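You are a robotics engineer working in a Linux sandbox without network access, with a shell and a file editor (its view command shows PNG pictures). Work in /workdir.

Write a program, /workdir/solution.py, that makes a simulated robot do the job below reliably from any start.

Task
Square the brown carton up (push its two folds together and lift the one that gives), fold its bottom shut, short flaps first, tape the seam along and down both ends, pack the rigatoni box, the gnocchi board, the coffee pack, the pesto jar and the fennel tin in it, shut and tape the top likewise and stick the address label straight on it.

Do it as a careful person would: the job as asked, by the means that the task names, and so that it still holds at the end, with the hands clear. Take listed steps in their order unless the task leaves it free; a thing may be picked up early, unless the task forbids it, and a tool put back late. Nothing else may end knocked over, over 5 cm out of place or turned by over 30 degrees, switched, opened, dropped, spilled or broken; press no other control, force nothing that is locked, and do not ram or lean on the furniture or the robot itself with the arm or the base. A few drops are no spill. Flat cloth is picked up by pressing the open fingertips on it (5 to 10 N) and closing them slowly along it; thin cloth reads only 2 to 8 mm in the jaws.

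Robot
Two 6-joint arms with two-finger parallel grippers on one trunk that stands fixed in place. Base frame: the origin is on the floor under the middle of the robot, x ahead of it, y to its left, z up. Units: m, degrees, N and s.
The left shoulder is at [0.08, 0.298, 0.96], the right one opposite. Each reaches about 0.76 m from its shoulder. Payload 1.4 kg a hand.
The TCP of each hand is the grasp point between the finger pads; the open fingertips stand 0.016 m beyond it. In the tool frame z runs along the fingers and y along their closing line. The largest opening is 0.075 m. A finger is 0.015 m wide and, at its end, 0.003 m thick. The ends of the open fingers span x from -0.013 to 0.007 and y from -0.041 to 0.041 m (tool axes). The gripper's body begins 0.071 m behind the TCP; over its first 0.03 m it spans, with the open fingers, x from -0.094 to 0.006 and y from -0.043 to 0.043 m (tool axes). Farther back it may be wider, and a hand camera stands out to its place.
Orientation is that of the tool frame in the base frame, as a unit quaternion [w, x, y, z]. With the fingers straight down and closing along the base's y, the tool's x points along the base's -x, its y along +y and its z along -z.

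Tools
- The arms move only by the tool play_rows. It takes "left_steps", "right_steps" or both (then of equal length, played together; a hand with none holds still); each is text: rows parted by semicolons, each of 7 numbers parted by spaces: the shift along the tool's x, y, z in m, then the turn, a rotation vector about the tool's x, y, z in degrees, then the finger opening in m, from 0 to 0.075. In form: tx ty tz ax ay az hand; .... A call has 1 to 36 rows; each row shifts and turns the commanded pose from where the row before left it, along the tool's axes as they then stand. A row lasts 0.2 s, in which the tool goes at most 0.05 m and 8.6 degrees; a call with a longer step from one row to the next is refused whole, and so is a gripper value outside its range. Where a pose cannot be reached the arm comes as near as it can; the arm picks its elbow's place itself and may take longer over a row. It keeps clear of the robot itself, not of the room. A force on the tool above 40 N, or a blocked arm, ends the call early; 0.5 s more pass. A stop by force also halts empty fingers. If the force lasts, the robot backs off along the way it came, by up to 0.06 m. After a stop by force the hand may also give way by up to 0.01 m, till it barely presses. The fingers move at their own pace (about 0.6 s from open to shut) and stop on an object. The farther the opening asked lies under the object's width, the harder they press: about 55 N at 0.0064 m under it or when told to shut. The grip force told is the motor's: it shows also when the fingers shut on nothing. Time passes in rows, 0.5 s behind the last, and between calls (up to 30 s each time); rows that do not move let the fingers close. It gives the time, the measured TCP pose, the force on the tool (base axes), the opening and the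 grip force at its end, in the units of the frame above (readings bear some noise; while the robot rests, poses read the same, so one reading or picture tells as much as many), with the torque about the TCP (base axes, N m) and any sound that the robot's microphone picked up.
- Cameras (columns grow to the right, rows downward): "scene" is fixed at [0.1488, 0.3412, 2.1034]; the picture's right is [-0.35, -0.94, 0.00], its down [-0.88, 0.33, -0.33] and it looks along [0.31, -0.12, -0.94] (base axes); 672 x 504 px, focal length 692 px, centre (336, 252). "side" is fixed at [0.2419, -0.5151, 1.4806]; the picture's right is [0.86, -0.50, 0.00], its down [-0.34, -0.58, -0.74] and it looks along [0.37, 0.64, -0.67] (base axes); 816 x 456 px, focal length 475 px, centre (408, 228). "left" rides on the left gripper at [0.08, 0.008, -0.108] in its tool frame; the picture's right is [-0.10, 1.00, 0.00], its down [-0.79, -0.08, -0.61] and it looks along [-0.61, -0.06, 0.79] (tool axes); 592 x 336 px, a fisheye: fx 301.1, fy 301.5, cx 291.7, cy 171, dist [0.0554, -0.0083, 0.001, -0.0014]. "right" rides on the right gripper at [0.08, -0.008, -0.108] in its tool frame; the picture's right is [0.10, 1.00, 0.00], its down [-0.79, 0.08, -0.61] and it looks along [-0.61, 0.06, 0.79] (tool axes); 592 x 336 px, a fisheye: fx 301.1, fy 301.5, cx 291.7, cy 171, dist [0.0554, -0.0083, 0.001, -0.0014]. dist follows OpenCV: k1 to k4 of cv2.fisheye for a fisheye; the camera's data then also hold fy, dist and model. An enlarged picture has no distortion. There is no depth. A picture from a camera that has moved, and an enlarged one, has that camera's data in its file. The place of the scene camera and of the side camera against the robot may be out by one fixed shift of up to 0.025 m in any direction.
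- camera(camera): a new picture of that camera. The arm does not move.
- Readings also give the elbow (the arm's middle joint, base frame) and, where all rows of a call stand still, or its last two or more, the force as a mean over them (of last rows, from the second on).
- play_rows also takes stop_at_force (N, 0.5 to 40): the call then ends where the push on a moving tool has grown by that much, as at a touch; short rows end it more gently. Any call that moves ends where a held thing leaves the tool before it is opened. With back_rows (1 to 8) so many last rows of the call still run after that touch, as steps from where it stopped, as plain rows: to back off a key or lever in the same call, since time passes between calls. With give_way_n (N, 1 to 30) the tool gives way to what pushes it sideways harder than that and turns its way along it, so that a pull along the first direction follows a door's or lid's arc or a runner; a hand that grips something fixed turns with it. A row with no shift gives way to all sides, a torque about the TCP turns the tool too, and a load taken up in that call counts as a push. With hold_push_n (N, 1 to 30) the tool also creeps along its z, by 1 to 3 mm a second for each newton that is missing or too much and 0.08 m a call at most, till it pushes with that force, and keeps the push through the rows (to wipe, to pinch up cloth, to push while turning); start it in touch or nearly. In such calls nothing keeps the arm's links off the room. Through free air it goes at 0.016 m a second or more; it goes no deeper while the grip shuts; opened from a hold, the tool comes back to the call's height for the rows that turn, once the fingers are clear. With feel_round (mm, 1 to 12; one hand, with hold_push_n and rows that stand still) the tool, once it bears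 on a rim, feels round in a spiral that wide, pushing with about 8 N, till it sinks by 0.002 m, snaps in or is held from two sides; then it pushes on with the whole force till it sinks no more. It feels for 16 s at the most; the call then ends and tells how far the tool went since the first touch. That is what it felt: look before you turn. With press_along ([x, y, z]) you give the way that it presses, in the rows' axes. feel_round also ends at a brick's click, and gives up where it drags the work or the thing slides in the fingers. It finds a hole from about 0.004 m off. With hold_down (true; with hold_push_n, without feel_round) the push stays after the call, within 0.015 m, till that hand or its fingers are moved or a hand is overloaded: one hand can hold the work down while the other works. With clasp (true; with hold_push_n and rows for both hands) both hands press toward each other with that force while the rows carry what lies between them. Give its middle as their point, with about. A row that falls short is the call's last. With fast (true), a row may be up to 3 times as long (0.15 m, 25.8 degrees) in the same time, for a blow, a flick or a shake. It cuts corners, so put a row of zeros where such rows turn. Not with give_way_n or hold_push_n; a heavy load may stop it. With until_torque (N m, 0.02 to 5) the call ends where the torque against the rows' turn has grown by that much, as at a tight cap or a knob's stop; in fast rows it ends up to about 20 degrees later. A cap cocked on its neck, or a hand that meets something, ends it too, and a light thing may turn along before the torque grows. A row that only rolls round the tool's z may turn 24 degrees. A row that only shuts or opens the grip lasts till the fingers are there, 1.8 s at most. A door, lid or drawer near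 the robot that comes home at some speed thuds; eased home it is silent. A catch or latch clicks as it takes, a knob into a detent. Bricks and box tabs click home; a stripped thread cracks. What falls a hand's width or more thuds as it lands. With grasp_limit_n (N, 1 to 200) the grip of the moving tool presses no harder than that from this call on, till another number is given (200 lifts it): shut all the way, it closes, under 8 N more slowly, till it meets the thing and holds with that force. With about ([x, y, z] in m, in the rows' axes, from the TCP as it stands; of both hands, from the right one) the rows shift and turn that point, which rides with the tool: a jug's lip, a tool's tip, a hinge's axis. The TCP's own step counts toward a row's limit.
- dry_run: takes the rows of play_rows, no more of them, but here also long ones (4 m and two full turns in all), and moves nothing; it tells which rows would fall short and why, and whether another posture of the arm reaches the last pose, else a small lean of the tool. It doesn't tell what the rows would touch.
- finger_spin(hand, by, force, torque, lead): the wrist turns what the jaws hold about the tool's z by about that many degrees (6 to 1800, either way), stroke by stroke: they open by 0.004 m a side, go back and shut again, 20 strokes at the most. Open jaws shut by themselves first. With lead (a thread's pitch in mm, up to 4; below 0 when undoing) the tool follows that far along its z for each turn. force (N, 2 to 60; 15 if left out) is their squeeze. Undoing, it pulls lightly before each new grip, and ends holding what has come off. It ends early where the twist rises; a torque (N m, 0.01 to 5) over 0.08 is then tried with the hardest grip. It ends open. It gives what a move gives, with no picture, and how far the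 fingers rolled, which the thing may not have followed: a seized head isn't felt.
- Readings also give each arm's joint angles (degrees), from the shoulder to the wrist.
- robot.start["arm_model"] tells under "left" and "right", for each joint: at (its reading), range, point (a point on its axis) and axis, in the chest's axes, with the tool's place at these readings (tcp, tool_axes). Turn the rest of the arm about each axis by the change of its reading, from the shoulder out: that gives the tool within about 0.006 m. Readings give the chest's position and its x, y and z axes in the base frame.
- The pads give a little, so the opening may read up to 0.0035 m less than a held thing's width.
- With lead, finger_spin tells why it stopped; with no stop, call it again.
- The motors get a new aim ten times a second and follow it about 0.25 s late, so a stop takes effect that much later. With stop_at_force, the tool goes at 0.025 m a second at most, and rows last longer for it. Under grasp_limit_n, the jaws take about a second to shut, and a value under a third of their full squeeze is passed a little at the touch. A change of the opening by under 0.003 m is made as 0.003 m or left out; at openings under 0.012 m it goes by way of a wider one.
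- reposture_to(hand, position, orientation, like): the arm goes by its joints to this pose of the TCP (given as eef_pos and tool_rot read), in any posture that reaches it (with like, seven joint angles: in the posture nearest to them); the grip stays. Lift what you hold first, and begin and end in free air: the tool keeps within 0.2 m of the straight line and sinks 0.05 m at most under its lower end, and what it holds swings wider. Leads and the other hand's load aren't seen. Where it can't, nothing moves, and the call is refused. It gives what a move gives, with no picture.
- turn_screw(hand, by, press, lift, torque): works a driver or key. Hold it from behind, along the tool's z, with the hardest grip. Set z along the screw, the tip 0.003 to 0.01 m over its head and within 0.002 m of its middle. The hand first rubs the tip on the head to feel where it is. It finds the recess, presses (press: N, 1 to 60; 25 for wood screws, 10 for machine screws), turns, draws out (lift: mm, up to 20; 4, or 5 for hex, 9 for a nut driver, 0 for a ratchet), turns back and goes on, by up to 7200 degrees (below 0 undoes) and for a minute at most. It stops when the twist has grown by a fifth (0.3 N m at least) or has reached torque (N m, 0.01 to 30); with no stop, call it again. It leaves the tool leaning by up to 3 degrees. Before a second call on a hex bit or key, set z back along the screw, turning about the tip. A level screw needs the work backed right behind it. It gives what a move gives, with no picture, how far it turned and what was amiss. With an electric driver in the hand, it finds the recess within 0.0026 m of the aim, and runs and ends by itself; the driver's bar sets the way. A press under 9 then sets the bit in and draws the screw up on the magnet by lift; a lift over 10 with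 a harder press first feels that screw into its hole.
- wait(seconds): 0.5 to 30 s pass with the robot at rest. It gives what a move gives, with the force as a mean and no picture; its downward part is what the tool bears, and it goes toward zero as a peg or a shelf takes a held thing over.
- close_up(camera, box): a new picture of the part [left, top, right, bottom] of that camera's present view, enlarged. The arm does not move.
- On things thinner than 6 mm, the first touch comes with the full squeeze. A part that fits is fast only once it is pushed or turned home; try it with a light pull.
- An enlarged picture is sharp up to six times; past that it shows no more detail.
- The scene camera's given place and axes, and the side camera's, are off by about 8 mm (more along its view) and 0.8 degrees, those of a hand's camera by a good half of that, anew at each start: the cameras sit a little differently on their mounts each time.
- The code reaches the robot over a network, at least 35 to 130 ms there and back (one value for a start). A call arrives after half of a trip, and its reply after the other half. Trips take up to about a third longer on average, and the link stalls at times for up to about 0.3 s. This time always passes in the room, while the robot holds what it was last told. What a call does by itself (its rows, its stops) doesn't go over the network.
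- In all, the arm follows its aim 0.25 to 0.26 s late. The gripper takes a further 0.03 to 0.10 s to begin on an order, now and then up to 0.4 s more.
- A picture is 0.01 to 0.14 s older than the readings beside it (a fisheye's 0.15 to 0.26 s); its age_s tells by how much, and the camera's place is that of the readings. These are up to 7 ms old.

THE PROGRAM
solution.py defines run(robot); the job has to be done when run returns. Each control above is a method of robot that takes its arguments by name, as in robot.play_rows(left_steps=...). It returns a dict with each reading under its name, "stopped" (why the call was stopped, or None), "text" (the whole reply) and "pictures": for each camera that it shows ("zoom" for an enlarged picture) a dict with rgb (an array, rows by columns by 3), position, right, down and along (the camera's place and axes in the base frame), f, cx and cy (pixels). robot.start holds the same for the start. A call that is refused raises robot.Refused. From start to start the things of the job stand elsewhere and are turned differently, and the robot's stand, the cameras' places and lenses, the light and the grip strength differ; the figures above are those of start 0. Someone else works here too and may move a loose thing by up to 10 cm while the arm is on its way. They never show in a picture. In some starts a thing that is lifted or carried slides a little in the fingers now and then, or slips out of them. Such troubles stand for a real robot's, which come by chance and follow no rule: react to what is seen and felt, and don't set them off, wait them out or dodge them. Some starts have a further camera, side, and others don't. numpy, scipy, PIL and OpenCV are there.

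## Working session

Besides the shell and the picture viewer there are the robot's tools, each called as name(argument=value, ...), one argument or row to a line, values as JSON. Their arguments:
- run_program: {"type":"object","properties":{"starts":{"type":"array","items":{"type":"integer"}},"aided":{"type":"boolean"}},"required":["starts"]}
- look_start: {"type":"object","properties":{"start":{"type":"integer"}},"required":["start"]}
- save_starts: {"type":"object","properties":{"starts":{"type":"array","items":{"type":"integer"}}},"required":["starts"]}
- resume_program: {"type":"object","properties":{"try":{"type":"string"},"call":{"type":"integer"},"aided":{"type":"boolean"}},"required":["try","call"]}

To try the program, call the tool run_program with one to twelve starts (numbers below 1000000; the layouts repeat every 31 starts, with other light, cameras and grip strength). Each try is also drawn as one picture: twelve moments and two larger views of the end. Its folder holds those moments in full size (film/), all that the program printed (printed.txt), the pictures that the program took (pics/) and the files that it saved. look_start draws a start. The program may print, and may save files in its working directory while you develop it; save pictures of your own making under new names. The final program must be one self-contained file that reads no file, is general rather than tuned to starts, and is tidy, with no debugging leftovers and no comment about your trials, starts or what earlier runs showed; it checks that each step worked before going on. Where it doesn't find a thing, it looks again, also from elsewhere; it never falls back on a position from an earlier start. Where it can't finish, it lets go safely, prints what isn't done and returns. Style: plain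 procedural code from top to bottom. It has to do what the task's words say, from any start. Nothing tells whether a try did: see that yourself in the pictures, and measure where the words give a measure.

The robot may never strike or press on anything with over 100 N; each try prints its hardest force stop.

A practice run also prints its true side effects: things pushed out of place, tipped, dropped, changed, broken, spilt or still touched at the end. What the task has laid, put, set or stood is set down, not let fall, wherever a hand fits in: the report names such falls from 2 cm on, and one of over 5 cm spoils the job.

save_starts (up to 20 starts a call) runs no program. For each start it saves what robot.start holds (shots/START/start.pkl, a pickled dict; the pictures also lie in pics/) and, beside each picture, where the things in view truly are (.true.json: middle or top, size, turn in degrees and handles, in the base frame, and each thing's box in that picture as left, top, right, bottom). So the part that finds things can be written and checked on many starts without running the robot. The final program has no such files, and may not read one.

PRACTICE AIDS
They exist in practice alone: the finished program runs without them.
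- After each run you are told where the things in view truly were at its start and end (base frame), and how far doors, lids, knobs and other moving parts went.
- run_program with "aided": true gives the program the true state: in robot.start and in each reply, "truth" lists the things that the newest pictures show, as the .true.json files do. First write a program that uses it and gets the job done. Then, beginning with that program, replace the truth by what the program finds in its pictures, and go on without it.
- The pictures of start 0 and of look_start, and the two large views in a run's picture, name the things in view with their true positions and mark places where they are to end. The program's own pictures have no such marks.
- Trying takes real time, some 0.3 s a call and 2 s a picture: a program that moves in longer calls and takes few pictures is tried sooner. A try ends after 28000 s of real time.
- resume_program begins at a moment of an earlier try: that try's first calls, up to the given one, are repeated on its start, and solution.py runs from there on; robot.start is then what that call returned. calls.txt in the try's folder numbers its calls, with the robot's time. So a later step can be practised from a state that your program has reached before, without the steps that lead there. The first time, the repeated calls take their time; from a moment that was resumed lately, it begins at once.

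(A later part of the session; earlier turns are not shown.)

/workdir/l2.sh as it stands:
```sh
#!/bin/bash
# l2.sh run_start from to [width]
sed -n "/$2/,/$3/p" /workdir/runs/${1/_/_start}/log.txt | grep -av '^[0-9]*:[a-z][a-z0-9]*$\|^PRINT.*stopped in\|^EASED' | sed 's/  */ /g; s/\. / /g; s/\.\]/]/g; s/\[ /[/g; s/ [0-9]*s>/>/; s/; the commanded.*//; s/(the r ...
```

run_program(
  starts=[93,94,95,96,97,98,99,101,102,103,104,105],
)

```text
start 93: the program ran to its end; ended at 587 s after 312 calls; force stops 0; side effects: none; picture: runs/074_start93/film.png
truly, at the start (base frame, m): rigatoni box middle [0.392, 0.335, 0.761], turned -127.0 degrees; brown carton inside top [0.46, 0.055, 0.828], turned -90.0 degrees; gnocchi board middle [0.677, 0.38, 0.748], turned -179.0 degrees; coffee pack middle [0.508, 0.471, 0.76], turned 57.0 degrees; pesto jar middle [0.547, 0.235, 0.766], turned -143.0 degrees; fennel tin middle [0.698, 0.462, 0.76], turned 166.0 degrees; address label middle [0.735, -0.2, 0.815], turned -90.0 degrees; brown carton back bottom flap middle [0.411, -0.115, 0.752], turned to 0.0 degrees (shut 90.0, open 0.0); brown carton front bottom flap middle [0.411, 0.055, 0.742], turned to 0.0 degrees (shut 90.0, open 0.0); brown carton left bottom flap middle [0.415, 0.09, 0.749], turned to 0.0 degrees (shut 90.0, open 0.0); brown carton right bottom flap middle [0.415, -0.15, 0.745], turned to -0.0 degrees (shut 90.0, open 0.0); brown carton back wall middle [0.51, -0.115, 0.752], turned to 178.0 degrees (shut 90.0, open 0.0); brown carton left wall middle [0.51, 0.09, 0.749], turned to 2.0 degrees (shut 90.0, open 0.0); brown carton right wall middle [0.51, -0.15, 0.745], turned to 2.0 degrees (shut 90.0, open 0.0); brown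 carton back top flap middle [0.609, -0.115, 0.752], turned to 0.0 degrees (shut 90.0, open 0.0); brown carton front top flap middle [0.609, 0.055, 0.742], turned to 0.0 degrees (shut 90.0, open 0.0)
truly, at the end (base frame, m): brown carton middle [0.509, -0.154, 0.797], turned -93.0 degrees; rigatoni box middle [0.392, 0.335, 0.761], turned -127.0 degrees; brown carton inside top [0.422, -0.15, 0.748], turned -93.0 degrees; gnocchi board middle [0.677, 0.38, 0.748], turned -179.0 degrees; coffee pack middle [0.508, 0.471, 0.76], turned 57.0 degrees; pesto jar middle [0.547, 0.235, 0.766], turned -143.0 degrees; fennel tin middle [0.698, 0.462, 0.76], turned 166.0 degrees; address label middle [0.735, -0.2, 0.815], turned -90.0 degrees; brown carton back top flap middle [0.336, -0.147, 0.896], turned to 0.7 degrees (shut 90.0, open 0.0); brown carton right top flap middle [0.417, -0.272, 0.892], turned to -0.1 degrees (shut 90.0, open 0.0); brown carton back wall middle [0.335, -0.147, 0.797], turned to 90.3 degrees (shut 90.0, open 0.0); brown carton right wall middle [0.416, -0.272, 0.797], turned to 89.7 degrees (shut 90.0, open 0.0); brown carton back bottom flap middle [0.379, -0.149, 0.742], turned to 90.1 degrees (shut 90.0, open 0.0); brown carton right bottom flap middle [0.418, -0.229, 0.746], turned to 89.8 degrees (shut 90.0, open 0.0); brown carton front top flap middle [0.509, -0.154, 0.896], turned to 0.2 degrees (shut 90.0, open 0.0); brown carton left top flap middle [0.428, -0.03, 0.892], turned to 1.1 degrees (shut 90.0, open 0.0)
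truly, parts that move: brown carton back bottom flap turns from 90 (shut) to 0 (open) degrees: 0 at the start, 0 to 90.3 on the way, 90.1 at the end; brown carton front bottom flap turns from 90 (shut) to 0 (open) degrees: 0 at the start, 0 to 90.3 on the way, 90.2 at the end; brown carton left bottom flap turns from 90 (shut) to 0 (open) degrees: 0 at the start, 0 to 116.3 on the way, 89.8 at the end; brown carton right bottom flap turns from 90 (shut) to 0 (open) degrees: -0 at the start, -0 to 115.1 on the way, 89.8 at the end; brown carton back wall turns from 90 (shut) to 0 (open) degrees: 178 at the start, 45 to 178 on the way, 90.3 at the end; brown carton left wall turns from 90 (shut) to 0 (open) degrees: 2 at the start, 2 to 135 on the way, 89.7 at the end; brown carton right wall turns from 90 (shut) to 0 (open) degrees: 2 at the start, 2 to 135 on the way, 89.7 at the end; brown carton back top flap turns from 90 (shut) to 0 (open) degrees: 0 at the start, -1.8 to 1.8 on the way, 0.7 at the end
Not done (the carton does not get onto its bottom): turning it over, packing, folding the top, taping the top, sticking the label on.

start 94: the program ran to its end; ended at 287 s after 129 calls; force stops 0; side effects: none; picture: runs/074_start94/film.png
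truly, at the start (base frame, m): brown carton middle [0.509, -0.123, 0.742], turned -88.0 degrees; rigatoni box middle [0.505, 0.079, 0.761], turned 39.0 degrees; brown carton inside top [0.46, -0.125, 0.828], turned -88.0 degrees; gnocchi board middle [0.48, 0.347, 0.748], turned -112.0 degrees; coffee pack middle [0.428, 0.199, 0.76], turned -94.0 degrees; pesto jar middle [0.628, 0.146, 0.766], turned -86.0 degrees; fennel tin middle [0.58, 0.322, 0.76], turned -40.0 degrees; address label middle [0.716, -0.317, 0.815], turned -107.0 degrees; brown carton left bottom flap middle [0.413, -0.092, 0.749], turned to 0.0 degrees (shut 90.0, open 0.0); brown carton front bottom flap middle [0.411, -0.127, 0.742], turned to 0.0 degrees (shut 90.0, open 0.0); brown carton left wall middle [0.508, -0.088, 0.749], turned to 2.0 degrees (shut 90.0, open 0.0); brown carton back bottom flap middle [0.417, -0.297, 0.752], turned to 0.0 degrees (shut 90.0, open 0.0); brown carton right bottom flap middle [0.423, -0.332, 0.745], turned to -0.0 degrees (shut 90.0, open 0.0); brown carton back wall middle [0.516, -0.293, 0.752], turned to 178.0 degrees (shut 90.0, open 0.0); brown carton left top flap middle [0.603, -0.085, 0.749], turned to 0.0 degrees (shut 90.0, open 0.0); brown carton front top flap middle [0.608, -0.119, 0.742], turned to 0.0 degrees (shut 90.0, open 0.0)
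truly, at the end (base frame, m): brown carton middle [0.476, -0.161, 0.898], turned -35.0 degrees; rigatoni box middle [0.505, 0.08, 0.761], turned 38.0 degrees; brown carton inside top [0.532, -0.097, 0.951], turned -35.0 degrees; gnocchi board middle [0.48, 0.347, 0.748], turned -112.0 degrees; coffee pack middle [0.428, 0.199, 0.76], turned -94.0 degrees; pesto jar middle [0.628, 0.146, 0.766], turned -86.0 degrees; fennel tin middle [0.58, 0.322, 0.76], turned -40.0 degrees; address label middle [0.716, -0.317, 0.815], turned -107.0 degrees; brown carton front bottom flap middle [0.487, -0.173, 0.996], turned to 0.3 degrees (shut 90.0, open 0.0); brown carton left bottom flap middle [0.453, -0.045, 1.012], turned to 0.0 degrees (shut 90.0, open 0.0); brown carton left wall middle [0.442, -0.034, 0.918], turned to 77.0 degrees (shut 90.0, open 0.0); brown carton front top flap middle [0.464, -0.15, 0.801], turned to -1.5 degrees (shut 90.0, open 0.0); brown carton left top flap middle [0.432, -0.023, 0.824], turned to 0.6 degrees (shut 90.0, open 0.0)
truly, parts that move: brown carton left bottom flap turns from 90 (shut) to 0 (open) degrees: 0 at the start, 0 to 0.3 on the way, 0 at the end; brown carton front bottom flap turns from 90 (shut) to 0 (open) degrees: 0 at the start, 0 to 2.1 on the way, 0.3 at the end; brown carton left wall turns from 90 (shut) to 0 (open) degrees: 2 at the start, 2 to 135 on the way, 77 at the end; brown carton back bottom flap turns from 90 (shut) to 0 (open) degrees: 0 at the start, 0 to 0.5 on the way, 0.5 at the end; brown carton right bottom flap turns from 90 (shut) to 0 (open) degrees: -0 at the start, -0.1 to 5.2 on the way, 1.4 at the end; brown carton back wall turns from 90 (shut) to 0 (open) degrees: 178 at the start,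 45 to 178 on the way, 103 at the end; brown carton left top flap turns from 90 (shut) to 0 (open) degrees: 0 at the start, 0 to 3.6 on the way, 0.6 at the end; brown carton front top flap turns from 90 (shut) to 0 (open) degrees: 0 at the start, -1.5 to 0.2 on the way, -1.5 at the end
Stopped: stopped in row 5 (left hand): the arm was blocked (forearm on something outside); the commanded pose is now the measured one
Not done (stopped in row 2 (left hand): the arm was blocked (forearm on something outside); the commanded pose is now the measured one): standing it bottom up, folding the bottom, taping the bottom, turning it over, packing, folding the top, taping the top, sticking the label on.

start 95: the program ran to its end; ended at 1161 s after 622 calls; force stops 0; side effects: none; picture: runs/074_start95/film.png
truly, at the start (base frame, m): brown carton middle [0.456, -0.049, 0.742], turned -77.0 degrees; rigatoni box middle [0.374, 0.235, 0.761], turned 13.0 degrees; brown carton inside top [0.408, -0.061, 0.828], turned -77.0 degrees; gnocchi board middle [0.398, 0.373, 0.748], turned -45.0 degrees; coffee pack middle [0.521, 0.235, 0.76], turned -77.0 degrees; pesto jar middle [0.655, 0.243, 0.766], turned 39.0 degrees; fennel tin middle [0.527, 0.429, 0.76], turned 86.0 degrees; address label middle [0.735, -0.213, 0.815], turned -58.0 degrees; brown carton right bottom flap middle [0.411, -0.27, 0.745], turned to -0.0 degrees (shut 90.0, open 0.0); red tape gun middle [0.489, -0.416, 0.769], turned 10.0 degrees; brown carton back bottom flap middle [0.399, -0.237, 0.752], turned to 0.0 degrees (shut 90.0, open 0.0); brown carton left bottom flap middle [0.355, -0.037, 0.749], turned to 0.0 degrees (shut 90.0, open 0.0); brown carton left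 wall middle [0.448, -0.015, 0.749], turned to 2.0 degrees (shut 90.0, open 0.0); brown carton front bottom flap middle [0.36, -0.072, 0.742], turned to 0.0 degrees (shut 90.0, open 0.0); brown carton left top flap middle [0.54, 0.007, 0.749], turned to 0.0 degrees (shut 90.0, open 0.0); brown carton back wall middle [0.496, -0.214, 0.752], turned to 178.0 degrees (shut 90.0, open 0.0)
truly, at the end (base frame, m): brown carton middle [0.55, -0.055, 0.797], turned -104.0 degrees; rigatoni box middle [0.508, -0.072, 0.768], turned -107.0 degrees; brown carton inside top [0.466, -0.034, 0.748], turned -104.0 degrees; gnocchi board middle [0.439, -0.053, 0.755], turned -104.0 degrees; coffee pack middle [0.439, -0.053, 0.783], turned -104.0 degrees; pesto jar middle [0.46, 0.038, 0.774], turned 72.0 degrees; fennel tin middle [0.528, 0.019, 0.767], turned 20.0 degrees; address label middle [0.506, -0.042, 0.855], turned -14.0 degrees; brown carton right top flap middle [0.447, -0.11, 0.849], turned to 89.9 degrees (shut 90.0, open 0.0); brown carton right wall middle [0.436, -0.152, 0.797], turned to 89.9 degrees (shut 90.0, open 0.0); brown carton back top flap middle [0.424, -0.023, 0.853], turned to 90.2 degrees (shut 90.0, open 0.0); brown carton back wall middle [0.382, -0.013, 0.797], turned to 90.1 degrees (shut 90.0, open 0.0); brown carton right bottom flap middle [0.447, -0.11, 0.745], turned to 89.7 degrees (shut 90.0, open 0.0); brown carton left top flap middle [0.486, 0.042, 0.849], turned to 89.9 degrees (shut 90.0, open 0.0); red tape gun middle [0.488, -0.396, 0.769], turned 18.0 degrees; brown carton left wall middle [0.496, 0.084, 0.797], turned to 89.9 degrees (shut 90.0, open 0.0)
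truly, parts that move: brown carton right bottom flap turns from 90 (shut) to 0 (open) degrees: -0 at the start, -0 to 117.1 on the way, 89.7 at the end; brown carton back bottom flap turns from 90 (shut) to 0 (open) degrees: 0 at the start, 0 to 90.3 on the way, 90 at the end; brown carton left bottom flap turns from 90 (shut) to 0 (open) degrees: 0 at the start, 0 to 117.9 on the way, 89.7 at the end; brown carton left wall turns from 90 (shut) to 0 (open) degrees: 2 at the start, 2 to 135 on the way, 89.9 at the end; brown carton front bottom flap turns from 90 (shut) to 0 (open) degrees: 0 at the start, 0 to 90.3 on the way, 90 at the end; brown carton left top flap turns from 90 (shut) to 0 (open) degrees: 0 at the start, 0 to 115.8 on the way, 89.9 at the end; brown carton back wall turns from 90 (shut) to 0 (open) degrees: 178 at the start, 45 to 178 on the way, 90.1 at the end; brown carton front top flap turns from 90 (shut) to 0 (open) degrees: 0 at the start, -0.3 to 90.3 on the way, 90.2 at the end
Stopped: the rigatoni box is not in the jaws
Stopped: stopped in row 8 (right hand): the held thing left the tool; the commanded pose is now the measured one

start 96: the program ran to its end; ended at 1335 s after 703 calls; force stops 0; side effects: none; picture: runs/074_start96/film.png
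truly, at the start (base frame, m): brown carton middle [0.495, -0.015, 0.742], turned -100.0 degrees; rigatoni box middle [0.389, 0.36, 0.761], turned 102.0 degrees; brown carton inside top [0.446, -0.006, 0.828], turned -100.0 degrees; gnocchi board middle [0.657, 0.364, 0.748], turned 31.0 degrees; coffee pack middle [0.524, 0.454, 0.76], turned -57.0 degrees; pesto jar middle [0.6, 0.185, 0.766], turned -52.0 degrees; fennel tin middle [0.737, 0.151, 0.76], turned 175.0 degrees; address label middle [0.764, -0.175, 0.815], turned -126.0 degrees; brown carton front bottom flap middle [0.398, 0.002, 0.742], turned to 0.0 degrees (shut 90.0, open 0.0); brown carton left bottom flap middle [0.408, 0.036, 0.749], turned to 0.0 degrees (shut 90.0, open 0.0); brown carton back bottom flap middle [0.369, -0.165, 0.752], turned to 0.0 degrees (shut 90.0, open 0.0); brown carton right bottom flap middle [0.367, -0.201, 0.745], turned to -0.0 degrees (shut 90.0, open 0.0); brown carton left wall middle [0.501, 0.02, 0.749], turned to 2.0 degrees (shut 90.0, open 0.0); brown carton back wall middle [0.467, -0.182, 0.752], turned to 178.0 degrees (shut 90.0, open 0.0); brown carton right wall middle [0.461, -0.217, 0.745], turned to 2.0 degrees (shut 90.0, open 0.0); brown carton left top flap middle [0.595, 0.004, 0.749], turned to 0.0 degrees (shut 90.0, open 0.0)
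truly, at the end (base frame, m): brown carton middle [0.517, 0.089, 0.797], turned -106.0 degrees; rigatoni box middle [0.47, 0.076, 0.768], turned -107.0 degrees; gnocchi board middle [0.405, 0.098, 0.794], turned -105.0 degrees; coffee pack middle [0.405, 0.098, 0.766], turned -104.0 degrees; pesto jar middle [0.499, 0.166, 0.774], turned -8.0 degrees; fennel tin middle [0.43, 0.184, 0.767], turned -139.0 degrees; address label middle [0.476, 0.111, 0.855], turned -16.0 degrees; brown carton back top flap middle [0.391, 0.123, 0.853], turned to 90.2 degrees (shut 90.0, open 0.0); brown carton back wall middle [0.349, 0.135, 0.797], turned to 90.4 degrees (shut 90.0, open 0.0); brown carton left top flap middle [0.454, 0.187, 0.849], turned to 89.9 degrees (shut 90.0, open 0.0); brown carton left wall middle [0.466, 0.229, 0.797], turned to 89.6 degrees (shut 90.0, open 0.0); brown carton right top flap middle [0.411, 0.036, 0.849], turned to 89.9 degrees (shut 90.0, open 0.0); brown carton back bottom flap middle [0.391, 0.123, 0.742], turned to 90.0 degrees (shut 90.0, open 0.0); brown carton front top flap middle [0.475, 0.1, 0.853], turned to 90.2 degrees (shut 90.0, open 0.0); brown carton left bottom flap middle [0.454, 0.187, 0.745], turned to 89.7 degrees (shut 90.0, open 0.0); brown carton right wall middle [0.4, -0.006, 0.797], turned to 89.6 degrees (shut 90.0, open 0.0)
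truly, parts that move: brown carton front bottom flap turns from 90 (shut) to 0 (open) degrees: 0 at the start, 0 to 90.3 on the way, 90 at the end; brown carton left bottom flap turns from 90 (shut) to 0 (open) degrees: 0 at the start, 0 to 119.3 on the way, 89.7 at the end; brown carton back bottom flap turns from 90 (shut) to 0 (open) degrees: 0 at the start, 0 to 90.3 on the way, 90 at the end; brown carton right bottom flap turns from 90 (shut) to 0 (open) degrees: -0 at the start, -0 to 120.7 on the way, 89.7 at the end; brown carton left wall turns from 90 (shut) to 0 (open) degrees: 2 at the start, 2 to 135 on the way, 89.6 at the end; brown carton back wall turns from 90 (shut) to 0 (open) degrees: 178 at the start, 45 to 178 on the way, 90.4 at the end; brown carton right wall turns from 90 (shut) to 0 (open) degrees: 2 at the start, 2 to 135 on the way, 89.6 at the end; brown carton left top flap turns from 90 (shut) to 0 (open) degrees: 0 at the start, 0 to 117.6 on the way, 89.9 at the end
Stopped: stopped in row 9 (right hand): the held thing left the tool; the commanded pose is now the measured one
Stopped: stopped in row 23 (right hand): the held thing left the tool; the commanded pose is now the measured one
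Stopped: stopped in row 5 (left hand): the held thing left the tool; the commanded pose is now the measured one
Stopped: stopped in row 1 (right hand): the held thing left the tool; the commanded pose is now the measured one

start 97: the program ran to its end; ended at 1159 s after 593 calls; force stops 0; side effects: none; picture: runs/074_start97/film.png
truly, at the start (base frame, m): brown carton middle [0.384, 0.064, 0.742], turned -94.0 degrees; rigatoni box middle [0.603, 0.278, 0.761], turned 72.0 degrees; brown carton inside top [0.334, 0.067, 0.828], turned -94.0 degrees; gnocchi board middle [0.373, 0.404, 0.748], turned 76.0 degrees; coffee pack middle [0.591, -0.049, 0.76], turned 176.0 degrees; pesto jar middle [0.583, 0.465, 0.766], turned 62.0 degrees; fennel tin middle [0.32, 0.289, 0.76], turned -2.0 degrees; address label middle [0.738, -0.242, 0.815], turned -79.0 degrees; red tape gun middle [0.439, -0.416, 0.769], turned 10.0 degrees; brown carton left bottom flap middle [0.292, 0.105, 0.749], turned to 0.0 degrees (shut 90.0, open 0.0); brown carton right bottom flap middle [0.274, -0.134, 0.745], turned to -0.0 degrees (shut 90.0, open 0.0); brown carton right wall middle [0.369, -0.141, 0.745], turned to 2.0 degrees (shut 90.0, open 0.0); brown carton left wall middle [0.386, 0.099, 0.749], turned to 2.0 degrees (shut 90.0, open 0.0); brown carton front bottom flap middle [0.285, 0.071, 0.742], turned to 0.0 degrees (shut 90.0, open 0.0); brown carton back bottom flap middle [0.273, -0.099, 0.752], turned to 0.0 degrees (shut 90.0, open 0.0); brown carton back wall middle [0.372, -0.106, 0.752], turned to 178.0 degrees (shut 90.0, open 0.0)
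truly, at the end (base frame, m): brown carton middle [0.547, -0.038, 0.797], turned -104.0 degrees; rigatoni box middle [0.502, -0.054, 0.768], turned -106.0 degrees; brown carton inside top [0.463, -0.017, 0.748], turned -104.0 degrees; gnocchi board middle [0.432, -0.037, 0.755], turned -105.0 degrees; coffee pack middle [0.436, -0.033, 0.783], turned 76.0 degrees; pesto jar middle [0.457, 0.055, 0.774], turned 33.0 degrees; fennel tin middle [0.522, 0.041, 0.767], turned 87.0 degrees; address label middle [0.501, -0.016, 0.856], turned -14.0 degrees; brown carton right wall middle [0.433, -0.135, 0.797], turned to 89.7 degrees (shut 90.0, open 0.0); brown carton right top flap middle [0.443, -0.093, 0.849], turned to 89.9 degrees (shut 90.0, open 0.0); brown carton back wall middle [0.379, 0.004, 0.797], turned to 90.3 degrees (shut 90.0, open 0.0); red tape gun middle [0.446, -0.41, 0.769], turned 13.0 degrees; brown carton back top flap middle [0.42, -0.007, 0.853], turned to 90.2 degrees (shut 90.0, open 0.0); brown carton left top flap middle [0.482, 0.059, 0.849], turned to 89.9 degrees (shut 90.0, open 0.0); brown carton left wall middle [0.493, 0.101, 0.797], turned to 89.7 degrees (shut 90.0, open 0.0); brown carton front top flap middle [0.505, -0.027, 0.853], turned to 90.2 degrees (shut 90.0, open 0.0)
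truly, parts that move: brown carton left bottom flap turns from 90 (shut) to 0 (open) degrees: 0 at the start, 0 to 117.3 on the way, 89.7 at the end; brown carton right bottom flap turns from 90 (shut) to 0 (open) degrees: -0 at the start, -0 to 117.3 on the way, 89.7 at the end; brown carton right wall turns from 90 (shut) to 0 (open) degrees: 2 at the start, 2 to 135 on the way, 89.7 at the end; brown carton left wall turns from 90 (shut) to 0 (open) degrees: 2 at the start, 2 to 135 on the way, 89.7 at the end; brown carton front bottom flap turns from 90 (shut) to 0 (open) degrees: 0 at the start, 0 to 90.3 on the way, 90 at the end; brown carton back bottom flap turns from 90 (shut) to 0 (open) degrees: 0 at the start, 0 to 90.3 on the way, 90 at the end; brown carton back wall turns from 90 (shut) to 0 (open) degrees: 178 at the start, 45 to 178 on the way, 90.3 at the end; brown carton back top flap turns from 90 (shut) to 0 (open) degrees: 0 at the start, -12.9 to 90.3 on the way, 90.2 at the end

start 98: the program ran to its end; ended at 1103 s after 573 calls; force stops 0; side effects: none; picture: runs/074_start98/film.png
truly, at the start (base frame, m): brown carton middle [0.411, -0.04, 0.742], turned -81.0 degrees; rigatoni box middle [0.316, 0.289, 0.761], turned 110.0 degrees; brown carton inside top [0.362, -0.048, 0.828], turned -81.0 degrees; gnocchi board middle [0.551, 0.234, 0.748], turned 78.0 degrees; coffee pack middle [0.479, 0.403, 0.76], turned 135.0 degrees; pesto jar middle [0.35, 0.148, 0.766], turned -111.0 degrees; fennel tin middle [0.453, 0.223, 0.76], turned -18.0 degrees; address label middle [0.717, -0.269, 0.815], turned -60.0 degrees; brown carton left bottom flap middle [0.312, -0.02, 0.749], turned to 0.0 degrees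 (shut 90.0, open 0.0); brown carton front bottom flap middle [0.313, -0.055, 0.742], turned to 0.0 degrees (shut 90.0, open 0.0); brown carton left wall middle [0.405, -0.005, 0.749], turned to 2.0 degrees (shut 90.0, open 0.0); brown carton back bottom flap middle [0.339, -0.223, 0.752], turned to 0.0 degrees (shut 90.0, open 0.0); brown carton right bottom flap middle [0.348, -0.257, 0.745], turned to -0.0 degrees (shut 90.0, open 0.0); brown carton back wall middle [0.437, -0.208, 0.752], turned to 178.0 degrees (shut 90.0, open 0.0); brown carton left top flap middle [0.499, 0.009, 0.749], turned to 0.0 degrees (shut 90.0, open 0.0); brown carton front top flap middle [0.508, -0.025, 0.742], turned to 0.0 degrees (shut 90.0, open 0.0)
truly, at the end (base frame, m): brown carton middle [0.557, -0.063, 0.797], turned -104.0 degrees; rigatoni box middle [0.514, -0.079, 0.768], turned 75.0 degrees; brown carton inside top [0.473, -0.042, 0.748], turned -104.0 degrees; gnocchi board middle [0.448, -0.058, 0.794], turned 77.0 degrees; pesto jar middle [0.538, 0.009, 0.774], turned -90.0 degrees; fennel tin middle [0.471, 0.025, 0.767], turned 40.0 degrees; address label middle [0.511, -0.052, 0.855], turned -14.0 degrees; brown carton right top flap middle [0.454, -0.119, 0.849], turned to 89.9 degrees (shut 90.0, open 0.0); brown carton right wall middle [0.444, -0.161, 0.797], turned to 89.8 degrees (shut 90.0, open 0.0); red tape gun middle [0.395, -0.468, 0.769], turned 11.0 degrees; brown carton back top flap middle [0.431, -0.032, 0.853], turned to 90.2 degrees (shut 90.0, open 0.0); brown carton back wall middle [0.389, -0.022, 0.797], turned to 90.2 degrees (shut 90.0, open 0.0); brown carton right bottom flap middle [0.454, -0.119, 0.745], turned to 89.7 degrees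 (shut 90.0, open 0.0); brown carton left top flap middle [0.492, 0.034, 0.849], turned to 89.9 degrees (shut 90.0, open 0.0); brown carton left wall middle [0.502, 0.076, 0.797], turned to 89.8 degrees (shut 90.0, open 0.0); brown carton front top flap middle [0.516, -0.053, 0.853], turned to 90.2 degrees (shut 90.0, open 0.0)
truly, parts that move: brown carton left bottom flap turns from 90 (shut) to 0 (open) degrees: 0 at the start, 0 to 118.1 on the way, 89.7 at the end; brown carton front bottom flap turns from 90 (shut) to 0 (open) degrees: 0 at the start, 0 to 90.3 on the way, 90 at the end; brown carton left wall turns from 90 (shut) to 0 (open) degrees: 2 at the start, 2 to 135 on the way, 89.8 at the end; brown carton back bottom flap turns from 90 (shut) to 0 (open) degrees: 0 at the start, 0 to 90.3 on the way, 90 at the end; brown carton right bottom flap turns from 90 (shut) to 0 (open) degrees: -0 at the start, -0 to 116.5 on the way, 89.7 at the end; brown carton back wall turns from 90 (shut) to 0 (open) degrees: 178 at the start, 45 to 178 on the way, 90.2 at the end; brown carton left top flap turns from 90 (shut) to 0 (open) degrees: 0 at the start, 0 to 113.1 on the way, 89.9 at the end; brown carton front top flap turns from 90 (shut) to 0 (open) degrees: 0 at the start, -9.2 to 90.3 on the way, 90.2 at the end

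start 99: the program ran to its end; ended at 1147 s after 598 calls; force stops 0; side effects: none; picture: runs/074_start99/film.png
truly, at the start (base frame, m): rigatoni box middle [0.415, 0.199, 0.761], turned -72.0 degrees; brown carton inside top [0.425, -0.091, 0.828], turned -114.0 degrees; gnocchi board middle [0.556, 0.33, 0.748], turned 3.0 degrees; coffee pack middle [0.301, 0.316, 0.76], turned -29.0 degrees; pesto jar middle [0.47, 0.079, 0.766], turned 148.0 degrees; fennel tin middle [0.558, 0.22, 0.76], turned 62.0 degrees; address label middle [0.731, -0.326, 0.815], turned -105.0 degrees; brown carton front bottom flap middle [0.38, -0.072, 0.742], turned to 0.0 degrees (shut 90.0, open 0.0); brown carton left bottom flap middle [0.397, -0.041, 0.749], turned to 0.0 degrees (shut 90.0, open 0.0); brown carton back bottom flap middle [0.312, -0.227, 0.752], turned to 0.0 degrees (shut 90.0, open 0.0); brown carton right bottom flap middle [0.301, -0.261, 0.745], turned to -0.0 degrees (shut 90.0, open 0.0); brown carton left wall middle [0.484, -0.079, 0.749], turned to 2.0 degrees (shut 90.0, open 0.0); brown carton back wall middle [0.402, -0.267, 0.752], turned to 178.0 degrees (shut 90.0, open 0.0); brown carton right wall middle [0.388, -0.299, 0.745], turned to 2.0 degrees (shut 90.0, open 0.0); brown carton front top flap middle [0.561, -0.151, 0.742], turned to 0.0 degrees (shut 90.0, open 0.0); brown carton left top flap middle [0.571, -0.117, 0.749], turned to 0.0 degrees (shut 90.0, open 0.0)
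truly, at the end (base frame, m): brown carton middle [0.538, -0.051, 0.797], turned -105.0 degrees; rigatoni box middle [0.425, -0.047, 0.768], turned -105.0 degrees; brown carton inside top [0.454, -0.028, 0.748], turned -105.0 degrees; pesto jar middle [0.519, 0.028, 0.774], turned -158.0 degrees; address label middle [0.498, -0.031, 0.855], turned -15.0 degrees; brown carton right wall middle [0.423, -0.146, 0.797], turned to 89.8 degrees (shut 90.0, open 0.0); brown carton right top flap middle [0.434, -0.104, 0.849], turned to 89.9 degrees (shut 90.0, open 0.0); brown carton back top flap middle [0.412, -0.017, 0.853], turned to 90.2 degrees (shut 90.0, open 0.0); brown carton back wall middle [0.37, -0.006, 0.797], turned to 90.2 degrees (shut 90.0, open 0.0); brown carton right bottom flap middle [0.434, -0.104, 0.745], turned to 89.7 degrees (shut 90.0, open 0.0); brown carton left top flap middle [0.474, 0.048, 0.849], turned to 89.9 degrees (shut 90.0, open 0.0); brown carton left wall middle [0.485, 0.089, 0.797], turned to 89.8 degrees (shut 90.0, open 0.0); brown carton front top flap middle [0.496, -0.039, 0.853], turned to 90.2 degrees (shut 90.0, open 0.0); red tape gun middle [0.445, -0.513, 0.769], turned 10.0 degrees; brown carton back bottom flap middle [0.412, -0.017, 0.742], turned to 90.0 degrees (shut 90.0, open 0.0)
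truly, parts that move: brown carton front bottom flap turns from 90 (shut) to 0 (open) degrees: 0 at the start, 0 to 90.3 on the way, 90 at the end; brown carton left bottom flap turns from 90 (shut) to 0 (open) degrees: 0 at the start, 0 to 117.7 on the way, 89.7 at the end; brown carton back bottom flap turns from 90 (shut) to 0 (open) degrees: 0 at the start, 0 to 90.3 on the way, 90 at the end; brown carton right bottom flap turns from 90 (shut) to 0 (open) degrees: -0 at the start, -0 to 119 on the way, 89.7 at the end; brown carton left wall turns from 90 (shut) to 0 (open) degrees: 2 at the start, 2 to 135 on the way, 89.8 at the end; brown carton back wall turns from 90 (shut) to 0 (open) degrees: 178 at the start, 45 to 178 on the way, 90.2 at the end; brown carton right wall turns from 90 (shut) to 0 (open) degrees: 2 at the start, 2 to 135 on the way, 89.8 at the end; brown carton front top flap turns from 90 (shut) to 0 (open) degrees: 0 at the start, -0.1 to 90.3 on the way, 90.2 at the end
Stopped: the fennel tin is not where it was seen

start 101: the program ran to its end; ended at 1318 s after 635 calls; force stops 0; side effects: none; picture: runs/074_start101/film.png
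truly, at the start (base frame, m): brown carton middle [0.41, -0.095, 0.742], turned -90.0 degrees; rigatoni box middle [0.367, 0.259, 0.761], turned 108.0 degrees; brown carton inside top [0.36, -0.095, 0.828], turned -90.0 degrees; gnocchi board middle [0.6, 0.081, 0.748], turned 179.0 degrees; coffee pack middle [0.478, 0.122, 0.76], turned -81.0 degrees; pesto jar middle [0.651, -0.061, 0.766], turned 5.0 degrees; fennel tin middle [0.588, 0.353, 0.76], turned -11.0 degrees; address label middle [0.635, -0.35, 0.815], turned -90.0 degrees; brown carton back bottom flap middle [0.311, -0.265, 0.752], turned to 0.0 degrees (shut 90.0, open 0.0); brown carton front bottom flap middle [0.311, -0.095, 0.742], turned to 0.0 degrees (shut 90.0, open 0.0); brown carton left bottom flap middle [0.315, -0.06, 0.749], turned to 0.0 degrees (shut 90.0, open 0.0); brown carton back wall middle [0.41, -0.265, 0.752], turned to 178.0 degrees (shut 90.0, open 0.0); brown carton left wall middle [0.41, -0.06, 0.749], turned to 2.0 degrees (shut 90.0, open 0.0); brown carton back top flap middle [0.509, -0.265, 0.752], turned to 0.0 degrees (shut 90.0, open 0.0); brown carton front top flap middle [0.509, -0.095, 0.742], turned to 0.0 degrees (shut 90.0, open 0.0); brown carton left top flap middle [0.505, -0.06, 0.749], turned to 0.0 degrees (shut 90.0, open 0.0)
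truly, at the end (base frame, m): brown carton middle [0.549, -0.054, 0.797], turned -103.0 degrees; rigatoni box middle [0.504, -0.067, 0.768], turned 75.0 degrees; brown carton inside top [0.465, -0.035, 0.748], turned -103.0 degrees; gnocchi board middle [0.446, -0.027, 0.798], turned 77.0 degrees; coffee pack middle [0.437, -0.071, 0.767], turned -102.0 degrees; pesto jar middle [0.458, 0.038, 0.774], turned 89.0 degrees; fennel tin middle [0.525, 0.02, 0.767], turned 12.0 degrees; address label middle [0.506, -0.043, 0.856], turned -14.0 degrees; brown carton right top flap middle [0.447, -0.112, 0.849], turned to 89.7 degrees (shut 90.0, open 0.0); brown carton right wall middle [0.437, -0.154, 0.797], turned to 89.7 degrees (shut 90.0, open 0.0); brown carton back top flap middle [0.422, -0.026, 0.854], turned to 89.0 degrees (shut 90.0, open 0.0); brown carton back wall middle [0.38, -0.016, 0.797], turned to 90.3 degrees (shut 90.0, open 0.0); brown carton left top flap middle [0.482, 0.041, 0.849], turned to 89.7 degrees (shut 90.0, open 0.0); brown carton left wall middle [0.492, 0.083, 0.797], turned to 89.7 degrees (shut 90.0, open 0.0); red tape gun middle [0.44, -0.51, 0.769], turned 12.0 degrees; brown carton front top flap middle [0.507, -0.045, 0.854], turned to 88.9 degrees (shut 90.0, open 0.0)
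truly, parts that move: brown carton back bottom flap turns from 90 (shut) to 0 (open) degrees: 0 at the start, 0 to 90.3 on the way, 90 at the end; brown carton front bottom flap turns from 90 (shut) to 0 (open) degrees: 0 at the start, 0 to 90.3 on the way, 90 at the end; brown carton left bottom flap turns from 90 (shut) to 0 (open) degrees: 0 at the start, 0 to 117.6 on the way, 89.7 at the end; brown carton back wall turns from 90 (shut) to 0 (open) degrees: 178 at the start, 45 to 178 on the way, 90.3 at the end; brown carton left wall turns from 90 (shut) to 0 (open) degrees: 2 at the start, 2 to 135 on the way, 89.7 at the end; brown carton back top flap turns from 90 (shut) to 0 (open) degrees: 0 at the start, -12.8 to 89.1 on the way, 89 at the end; brown carton front top flap turns from 90 (shut) to 0 (open) degrees: 0 at the start, -9.3 to 88.9 on the way, 88.9 at the end; brown carton left top flap turns from 90 (shut) to 0 (open) degrees: 0 at the start, -0.6 to 110.9 on the way, 89.7 at the end
Stopped: the pesto jar is not where it was seen

start 102: the program ran to its end; ended at 1092 s after 594 calls; force stops 0; side effects: none; picture: runs/074_start102/film.png
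truly, at the start (base frame, m): brown carton middle [0.41, -0.045, 0.742], turned -90.0 degrees; rigatoni box middle [0.591, 0.324, 0.761], turned 10.0 degrees; brown carton inside top [0.36, -0.045, 0.828], turned -90.0 degrees; gnocchi board middle [0.455, 0.44, 0.748], turned 12.0 degrees; coffee pack middle [0.386, 0.341, 0.76], turned -20.0 degrees; pesto jar middle [0.605, 0.144, 0.766], turned 67.0 degrees; fennel tin middle [0.623, 0.008, 0.76], turned -145.0 degrees; address label middle [0.635, -0.3, 0.815], turned -90.0 degrees; red tape gun middle [0.439, -0.466, 0.769], turned 10.0 degrees; brown carton right bottom flap middle [0.315, -0.25, 0.745], turned to -0.0 degrees (shut 90.0, open 0.0); brown carton back bottom flap middle [0.311, -0.215, 0.752], turned to 0.0 degrees (shut 90.0, open 0.0); brown carton left bottom flap middle [0.315, -0.01, 0.749], turned to 0.0 degrees (shut 90.0, open 0.0); brown carton right wall middle [0.41, -0.25, 0.745], turned to 2.0 degrees (shut 90.0, open 0.0); brown carton left wall middle [0.41, -0.01, 0.749], turned to 2.0 degrees (shut 90.0, open 0.0); brown carton back wall middle [0.41, -0.215, 0.752], turned to 178.0 degrees (shut 90.0, open 0.0); brown carton front bottom flap middle [0.311, -0.045, 0.742], turned to 0.0 degrees (shut 90.0, open 0.0)
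truly, at the end (base frame, m): brown carton middle [0.549, -0.058, 0.797], turned -103.0 degrees; rigatoni box middle [0.436, -0.057, 0.784], turned -101.0 degrees; brown carton inside top [0.465, -0.038, 0.748], turned -103.0 degrees; gnocchi board middle [0.438, -0.059, 0.755], turned -103.0 degrees; coffee pack middle [0.507, -0.071, 0.766], turned -104.0 degrees; pesto jar middle [0.528, 0.025, 0.774], turned 111.0 degrees; fennel tin middle [0.459, 0.034, 0.767], turned -89.0 degrees; address label middle [0.501, -0.046, 0.855], turned -13.0 degrees; brown carton right top flap middle [0.447, -0.115, 0.849], turned to 89.9 degrees (shut 90.0, open 0.0); brown carton right wall middle [0.437, -0.157, 0.797], turned to 89.8 degrees (shut 90.0, open 0.0); brown carton back top flap middle [0.422, -0.028, 0.853], turned to 90.2 degrees (shut 90.0, open 0.0); brown carton back wall middle [0.38, -0.018, 0.797], turned to 90.2 degrees (shut 90.0, open 0.0); red tape gun middle [0.442, -0.457, 0.769], turned 12.0 degrees; brown carton right bottom flap middle [0.447, -0.115, 0.745], turned to 89.7 degrees (shut 90.0, open 0.0); brown carton left top flap middle [0.483, 0.038, 0.849], turned to 89.9 degrees (shut 90.0, open 0.0); brown carton left wall middle [0.493, 0.08, 0.797], turned to 89.8 degrees (shut 90.0, open 0.0)
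truly, parts that move: brown carton right bottom flap turns from 90 (shut) to 0 (open) degrees: -0 at the start, -0 to 118.5 on the way, 89.7 at the end; brown carton back bottom flap turns from 90 (shut) to 0 (open) degrees: 0 at the start, 0 to 90.3 on the way, 90 at the end; brown carton left bottom flap turns from 90 (shut) to 0 (open) degrees: 0 at the start, 0 to 116.2 on the way, 89.7 at the end; brown carton right wall turns from 90 (shut) to 0 (open) degrees: 2 at the start, 2 to 135 on the way, 89.8 at the end; brown carton left wall turns from 90 (shut) to 0 (open) degrees: 2 at the start, 2 to 135 on the way, 89.8 at the end; brown carton back wall turns from 90 (shut) to 0 (open) degrees: 178 at the start, 45 to 178 on the way, 90.2 at the end; brown carton front bottom flap turns from 90 (shut) to 0 (open) degrees: 0 at the start, 0 to 90.3 on the way, 90 at the end; brown carton right top flap turns from 90 (shut) to 0 (open) degrees: -0 at the start, -0 to 115.4 on the way, 89.9 at the end
Stopped: the fennel tin is not where it was seen

start 103: the program ran to its end; ended at 1141 s after 592 calls; force stops 0; side effects: none; picture: runs/074_start103/film.png
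truly, at the start (base frame, m): brown carton middle [0.492, 0.057, 0.742], turned -90.0 degrees; rigatoni box middle [0.4, 0.311, 0.761], turned -62.0 degrees; brown carton inside top [0.442, 0.057, 0.828], turned -90.0 degrees; gnocchi board middle [0.674, 0.436, 0.748], turned -103.0 degrees; coffee pack middle [0.517, 0.252, 0.76], turned -53.0 degrees; pesto jar middle [0.355, 0.433, 0.766], turned 137.0 degrees; fennel tin middle [0.578, 0.434, 0.76], turned -8.0 degrees; address label middle [0.811, -0.192, 0.815], turned -117.0 degrees; brown carton front bottom flap middle [0.393, 0.057, 0.742], turned to 0.0 degrees (shut 90.0, open 0.0); brown carton left bottom flap middle [0.397, 0.092, 0.749], turned to 0.0 degrees (shut 90.0, open 0.0); brown carton back bottom flap middle [0.393, -0.113, 0.752], turned to 0.0 degrees (shut 90.0, open 0.0); brown carton right bottom flap middle [0.397, -0.148, 0.745], turned to -0.0 degrees (shut 90.0, open 0.0); brown carton left wall middle [0.492, 0.092, 0.749], turned to 2.0 degrees (shut 90.0, open 0.0); brown carton back wall middle [0.492, -0.113, 0.752], turned to 178.0 degrees (shut 90.0, open 0.0); brown carton right wall middle [0.492, -0.149, 0.745], turned to 2.0 degrees (shut 90.0, open 0.0); brown carton left top flap middle [0.587, 0.092, 0.749], turned to 0.0 degrees (shut 90.0, open 0.0)
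truly, at the end (base frame, m): brown carton middle [0.539, 0.037, 0.797], turned -107.0 degrees; brown carton inside top [0.456, 0.062, 0.748], turned -107.0 degrees; gnocchi board middle [0.428, 0.048, 0.794], turned 73.0 degrees; coffee pack middle [0.426, 0.045, 0.766], turned -107.0 degrees; pesto jar middle [0.518, 0.109, 0.774], turned 138.0 degrees; fennel tin middle [0.451, 0.131, 0.767], turned -3.0 degrees; address label middle [0.5, 0.059, 0.855], turned -19.0 degrees; brown carton back wall middle [0.373, 0.087, 0.797], turned to 90.2 degrees (shut 90.0, open 0.0); brown carton back top flap middle [0.414, 0.074, 0.853], turned to 90.2 degrees (shut 90.0, open 0.0); brown carton left top flap middle [0.479, 0.137, 0.849], turned to 89.9 degrees (shut 90.0, open 0.0); brown carton left wall middle [0.491, 0.179, 0.797], turned to 89.8 degrees (shut 90.0, open 0.0); brown carton right wall middle [0.421, -0.055, 0.797], turned to 89.8 degrees (shut 90.0, open 0.0); brown carton right top flap middle [0.433, -0.013, 0.849], turned to 89.9 degrees (shut 90.0, open 0.0); brown carton back bottom flap middle [0.414, 0.074, 0.742], turned to 90.0 degrees (shut 90.0, open 0.0); red tape gun middle [0.485, -0.404, 0.769], turned 20.0 degrees; brown carton left bottom flap middle [0.479, 0.137, 0.745], turned to 89.7 degrees (shut 90.0, open 0.0)
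truly, parts that move: brown carton front bottom flap turns from 90 (shut) to 0 (open) degrees: 0 at the start, 0 to 90.3 on the way, 90 at the end; brown carton left bottom flap turns from 90 (shut) to 0 (open) degrees: 0 at the start, 0 to 119.4 on the way, 89.7 at the end; brown carton back bottom flap turns from 90 (shut) to 0 (open) degrees: 0 at the start, 0 to 90.3 on the way, 90 at the end; brown carton right bottom flap turns from 90 (shut) to 0 (open) degrees: -0 at the start, -0 to 118.3 on the way, 89.7 at the end; brown carton left wall turns from 90 (shut) to 0 (open) degrees: 2 at the start, 2 to 135 on the way, 89.8 at the end; brown carton back wall turns from 90 (shut) to 0 (open) degrees: 178 at the start, 45 to 178 on the way, 90.2 at the end; brown carton right wall turns from 90 (shut) to 0 (open) degrees: 2 at the start, 2 to 135 on the way, 89.8 at the end; brown carton left top flap turns from 90 (shut) to 0 (open) degrees: 0 at the start, 0 to 118.3 on the way, 89.9 at the end

start 104: the program ran to its end; ended at 1292 s after 669 calls; force stops 2, the hardest at 47 N; side effects: none; picture: runs/074_start104/film.png
truly, at the start (base frame, m): brown carton middle [0.46, 0.055, 0.742], turned -90.0 degrees; rigatoni box middle [0.422, 0.464, 0.761], turned 96.0 degrees; brown carton inside top [0.41, 0.055, 0.828], turned -90.0 degrees; gnocchi board middle [0.649, 0.255, 0.748], turned -138.0 degrees; coffee pack middle [0.635, 0.397, 0.76], turned -99.0 degrees; pesto jar middle [0.368, 0.305, 0.766], turned -78.0 degrees; fennel tin middle [0.498, 0.319, 0.76], turned 101.0 degrees; address label middle [0.685, -0.2, 0.815], turned -90.0 degrees; brown carton back bottom flap middle [0.361, -0.115, 0.752], turned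 to 0.0 degrees (shut 90.0, open 0.0); brown carton front bottom flap middle [0.361, 0.055, 0.742], turned to 0.0 degrees (shut 90.0, open 0.0); brown carton left bottom flap middle [0.365, 0.09, 0.749], turned to 0.0 degrees (shut 90.0, open 0.0); brown carton right bottom flap middle [0.365, -0.15, 0.745], turned to -0.0 degrees (shut 90.0, open 0.0); brown carton back wall middle [0.46, -0.115, 0.752], turned to 178.0 degrees (shut 90.0, open 0.0); brown carton left wall middle [0.46, 0.09, 0.749], turned to 2.0 degrees (shut 90.0, open 0.0); brown carton right wall middle [0.46, -0.15, 0.745], turned to 2.0 degrees (shut 90.0, open 0.0); brown carton left top flap middle [0.555, 0.09, 0.749], turned to 0.0 degrees (shut 90.0, open 0.0)
truly, at the end (base frame, m): brown carton middle [0.46, -0.025, 0.797], turned -104.0 degrees; rigatoni box middle [0.416, -0.04, 0.768], turned -103.0 degrees; brown carton inside top [0.376, -0.004, 0.748], turned -104.0 degrees; gnocchi board middle [0.349, -0.019, 0.794], turned 77.0 degrees; coffee pack middle [0.349, -0.022, 0.766], turned 76.0 degrees; address label middle [0.417, -0.014, 0.855], turned -14.0 degrees; brown carton right wall middle [0.346, -0.122, 0.797], turned to 89.9 degrees (shut 90.0, open 0.0); brown carton right top flap middle [0.357, -0.08, 0.849], turned to 89.9 degrees (shut 90.0, open 0.0); brown carton left top flap middle [0.395, 0.073, 0.849], turned to 89.9 degrees (shut 90.0, open 0.0); brown carton back top flap middle [0.334, 0.007, 0.853], turned to 90.2 degrees (shut 90.0, open 0.0); brown carton left wall middle [0.405, 0.114, 0.797], turned to 89.9 degrees (shut 90.0, open 0.0); brown carton back wall middle [0.292, 0.017, 0.797], turned to 90.1 degrees (shut 90.0, open 0.0); brown carton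 right bottom flap middle [0.357, -0.08, 0.745], turned to 89.7 degrees (shut 90.0, open 0.0); brown carton front top flap middle [0.418, -0.014, 0.853], turned to 90.2 degrees (shut 90.0, open 0.0); brown carton left bottom flap middle [0.395, 0.073, 0.745], turned to 89.7 degrees (shut 90.0, open 0.0); brown carton back bottom flap middle [0.334, 0.007, 0.742], turned to 90.0 degrees (shut 90.0, open 0.0)
truly, parts that move: brown carton back bottom flap turns from 90 (shut) to 0 (open) degrees: 0 at the start, 0 to 90.3 on the way, 90 at the end; brown carton front bottom flap turns from 90 (shut) to 0 (open) degrees: 0 at the start, 0 to 90.3 on the way, 90 at the end; brown carton left bottom flap turns from 90 (shut) to 0 (open) degrees: 0 at the start, 0 to 118.4 on the way, 89.7 at the end; brown carton right bottom flap turns from 90 (shut) to 0 (open) degrees: -0 at the start, -0 to 118.1 on the way, 89.7 at the end; brown carton back wall turns from 90 (shut) to 0 (open) degrees: 178 at the start, 45 to 178 on the way, 90.1 at the end; brown carton left wall turns from 90 (shut) to 0 (open) degrees: 2 at the start, 2 to 135 on the way, 89.9 at the end; brown carton right wall turns from 90 (shut) to 0 (open) degrees: 2 at the start, 2 to 135 on the way, 89.9 at the end; brown carton left top flap turns from 90 (shut) to 0 (open) degrees: 0 at the start, 0 to 119.3 on the way, 89.9 at the end
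Stopped: stopped in row 4 (left hand): the force on the tool passed its limit at 43 N (the readings are from after the stop); the commanded pose is now the measured one
Stopped: the coffee pack is not where it was seen
Stopped: stopped in row 3 (left hand): the held thing left the tool; the commanded pose is now the measured one
Stopped: the gnocchi board is not in the jaws
Stopped: out of reach

start 105: the program ran to its end; ended at 1351 s after 709 calls; force stops 0; side effects: none; picture: runs/074_start105/film.png
truly, at the start (base frame, m): brown carton middle [0.424, -0.096, 0.742], turned -84.0 degrees; rigatoni box middle [0.628, 0.295, 0.761], turned 133.0 degrees; brown carton inside top [0.375, -0.101, 0.828], turned -84.0 degrees; gnocchi board middle [0.408, 0.353, 0.748], turned -166.0 degrees; coffee pack middle [0.618, 0.135, 0.76], turned -126.0 degrees; pesto jar middle [0.665, -0.054, 0.766], turned -176.0 degrees; fennel tin middle [0.473, 0.201, 0.76], turned 58.0 degrees; address label middle [0.797, -0.295, 0.815], turned -123.0 degrees; brown carton front bottom flap middle [0.326, -0.107, 0.742], turned to 0.0 degrees (shut 90.0, open 0.0); brown carton left bottom flap middle [0.326, -0.071, 0.749], turned to 0.0 degrees (shut 90.0, open 0.0); brown carton left wall middle [0.42, -0.061, 0.749], turned to 2.0 degrees (shut 90.0, open 0.0); brown carton back bottom flap middle [0.344, -0.275, 0.752], turned to 0.0 degrees (shut 90.0, open 0.0); brown carton right bottom flap middle [0.352, -0.31, 0.745], turned to -0.0 degrees (shut 90.0, open 0.0); brown carton back wall middle [0.443, -0.265, 0.752], turned to 178.0 degrees (shut 90.0, open 0.0); brown carton right wall middle [0.446, -0.3, 0.745], turned to 2.0 degrees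 (shut 90.0, open 0.0); brown carton left top flap middle [0.514, -0.05, 0.749], turned to 0.0 degrees (shut 90.0, open 0.0)
truly, at the end (base frame, m): brown carton middle [0.547, -0.01, 0.797], turned -102.0 degrees; rigatoni box middle [0.509, -0.022, 0.768], turned 75.0 degrees; brown carton inside top [0.463, 0.008, 0.748], turned -102.0 degrees; gnocchi board middle [0.439, -0.01, 0.755], turned 78.0 degrees; coffee pack middle [0.438, -0.009, 0.784], turned -102.0 degrees; pesto jar middle [0.455, 0.075, 0.774], turned -115.0 degrees; fennel tin middle [0.522, 0.068, 0.767], turned 122.0 degrees; address label middle [0.499, 0.0, 0.855], turned -12.0 degrees; brown carton right wall middle [0.437, -0.112, 0.797], turned to 89.6 degrees (shut 90.0, open 0.0); brown carton right top flap middle [0.446, -0.069, 0.849], turned to 89.9 degrees (shut 90.0, open 0.0); brown carton back wall middle [0.377, 0.025, 0.797], turned to 90.4 degrees (shut 90.0, open 0.0); brown carton back top flap middle [0.42, 0.016, 0.853], turned to 90.2 degrees (shut 90.0, open 0.0); brown carton left top flap middle [0.479, 0.084, 0.849], turned to 89.9 degrees (shut 90.0, open 0.0); brown carton left wall middle [0.488, 0.127, 0.797], turned to 89.6 degrees (shut 90.0, open 0.0); brown carton right bottom flap middle [0.446, -0.069, 0.745], turned to 89.7 degrees (shut 90.0, open 0.0)
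truly, parts that move: brown carton front bottom flap turns from 90 (shut) to 0 (open) degrees: 0 at the start, -1.8 to 90.3 on the way, 90 at the end; brown carton left bottom flap turns from 90 (shut) to 0 (open) degrees: 0 at the start, 0 to 120.4 on the way, 89.7 at the end; brown carton left wall turns from 90 (shut) to 0 (open) degrees: 2 at the start, 2 to 135 on the way, 89.6 at the end; brown carton back bottom flap turns from 90 (shut) to 0 (open) degrees: 0 at the start, -2 to 90.3 on the way, 90 at the end; brown carton right bottom flap turns from 90 (shut) to 0 (open) degrees: -0 at the start, -0 to 118.6 on the way, 89.7 at the end; brown carton back wall turns from 90 (shut) to 0 (open) degrees: 178 at the start, 45 to 178 on the way, 90.4 at the end; brown carton right wall turns from 90 (shut) to 0 (open) degrees: 2 at the start, 2 to 135 on the way, 89.6 at the end; brown carton left top flap turns from 90 (shut) to 0 (open) degrees: 0 at the start, 0 to 120.4 on the way, 89.9 at the end
Stopped: the pesto jar is not where it was seen
Stopped: stopped in row 20 (right hand): the held thing left the tool; the commanded pose is now the measured one
Stopped: the tape gun is not where it was seen
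Stopped: the tape gun is not where it was seen
Not done: the tape gun does not lie as it lay.
```

```bash
cd /workdir; ./l2.sh 074_93 '<s4' END 220 | tail -40; echo; ./l2.sh 074_94 '<s1' END 220 | tail -40
```

```text
<s4 246>|L258 44,-7/-0 s0.67|L270 45,-15/0 g1 s0.53 off [-29 -1]|L282 45,-15/1 g1 s0.51 off [-23 -2]|L294 44,-15/-4 g1 s0.54 off [-36 1]|L306 45,-15/-2 g1 s0.49 off [-21 -1]|PRINT 306 Not done (the carton does not get on

<s1 89>|L106 39,-11/-1 g1 s0.31 off [-124 -11]|!! 121 row 5 (left): the arm was blocked (forearm on something outside)|122:STOP |!! 123 the left forearm leant on something, up to 24 N | hardest press of base, trunk or ar
```

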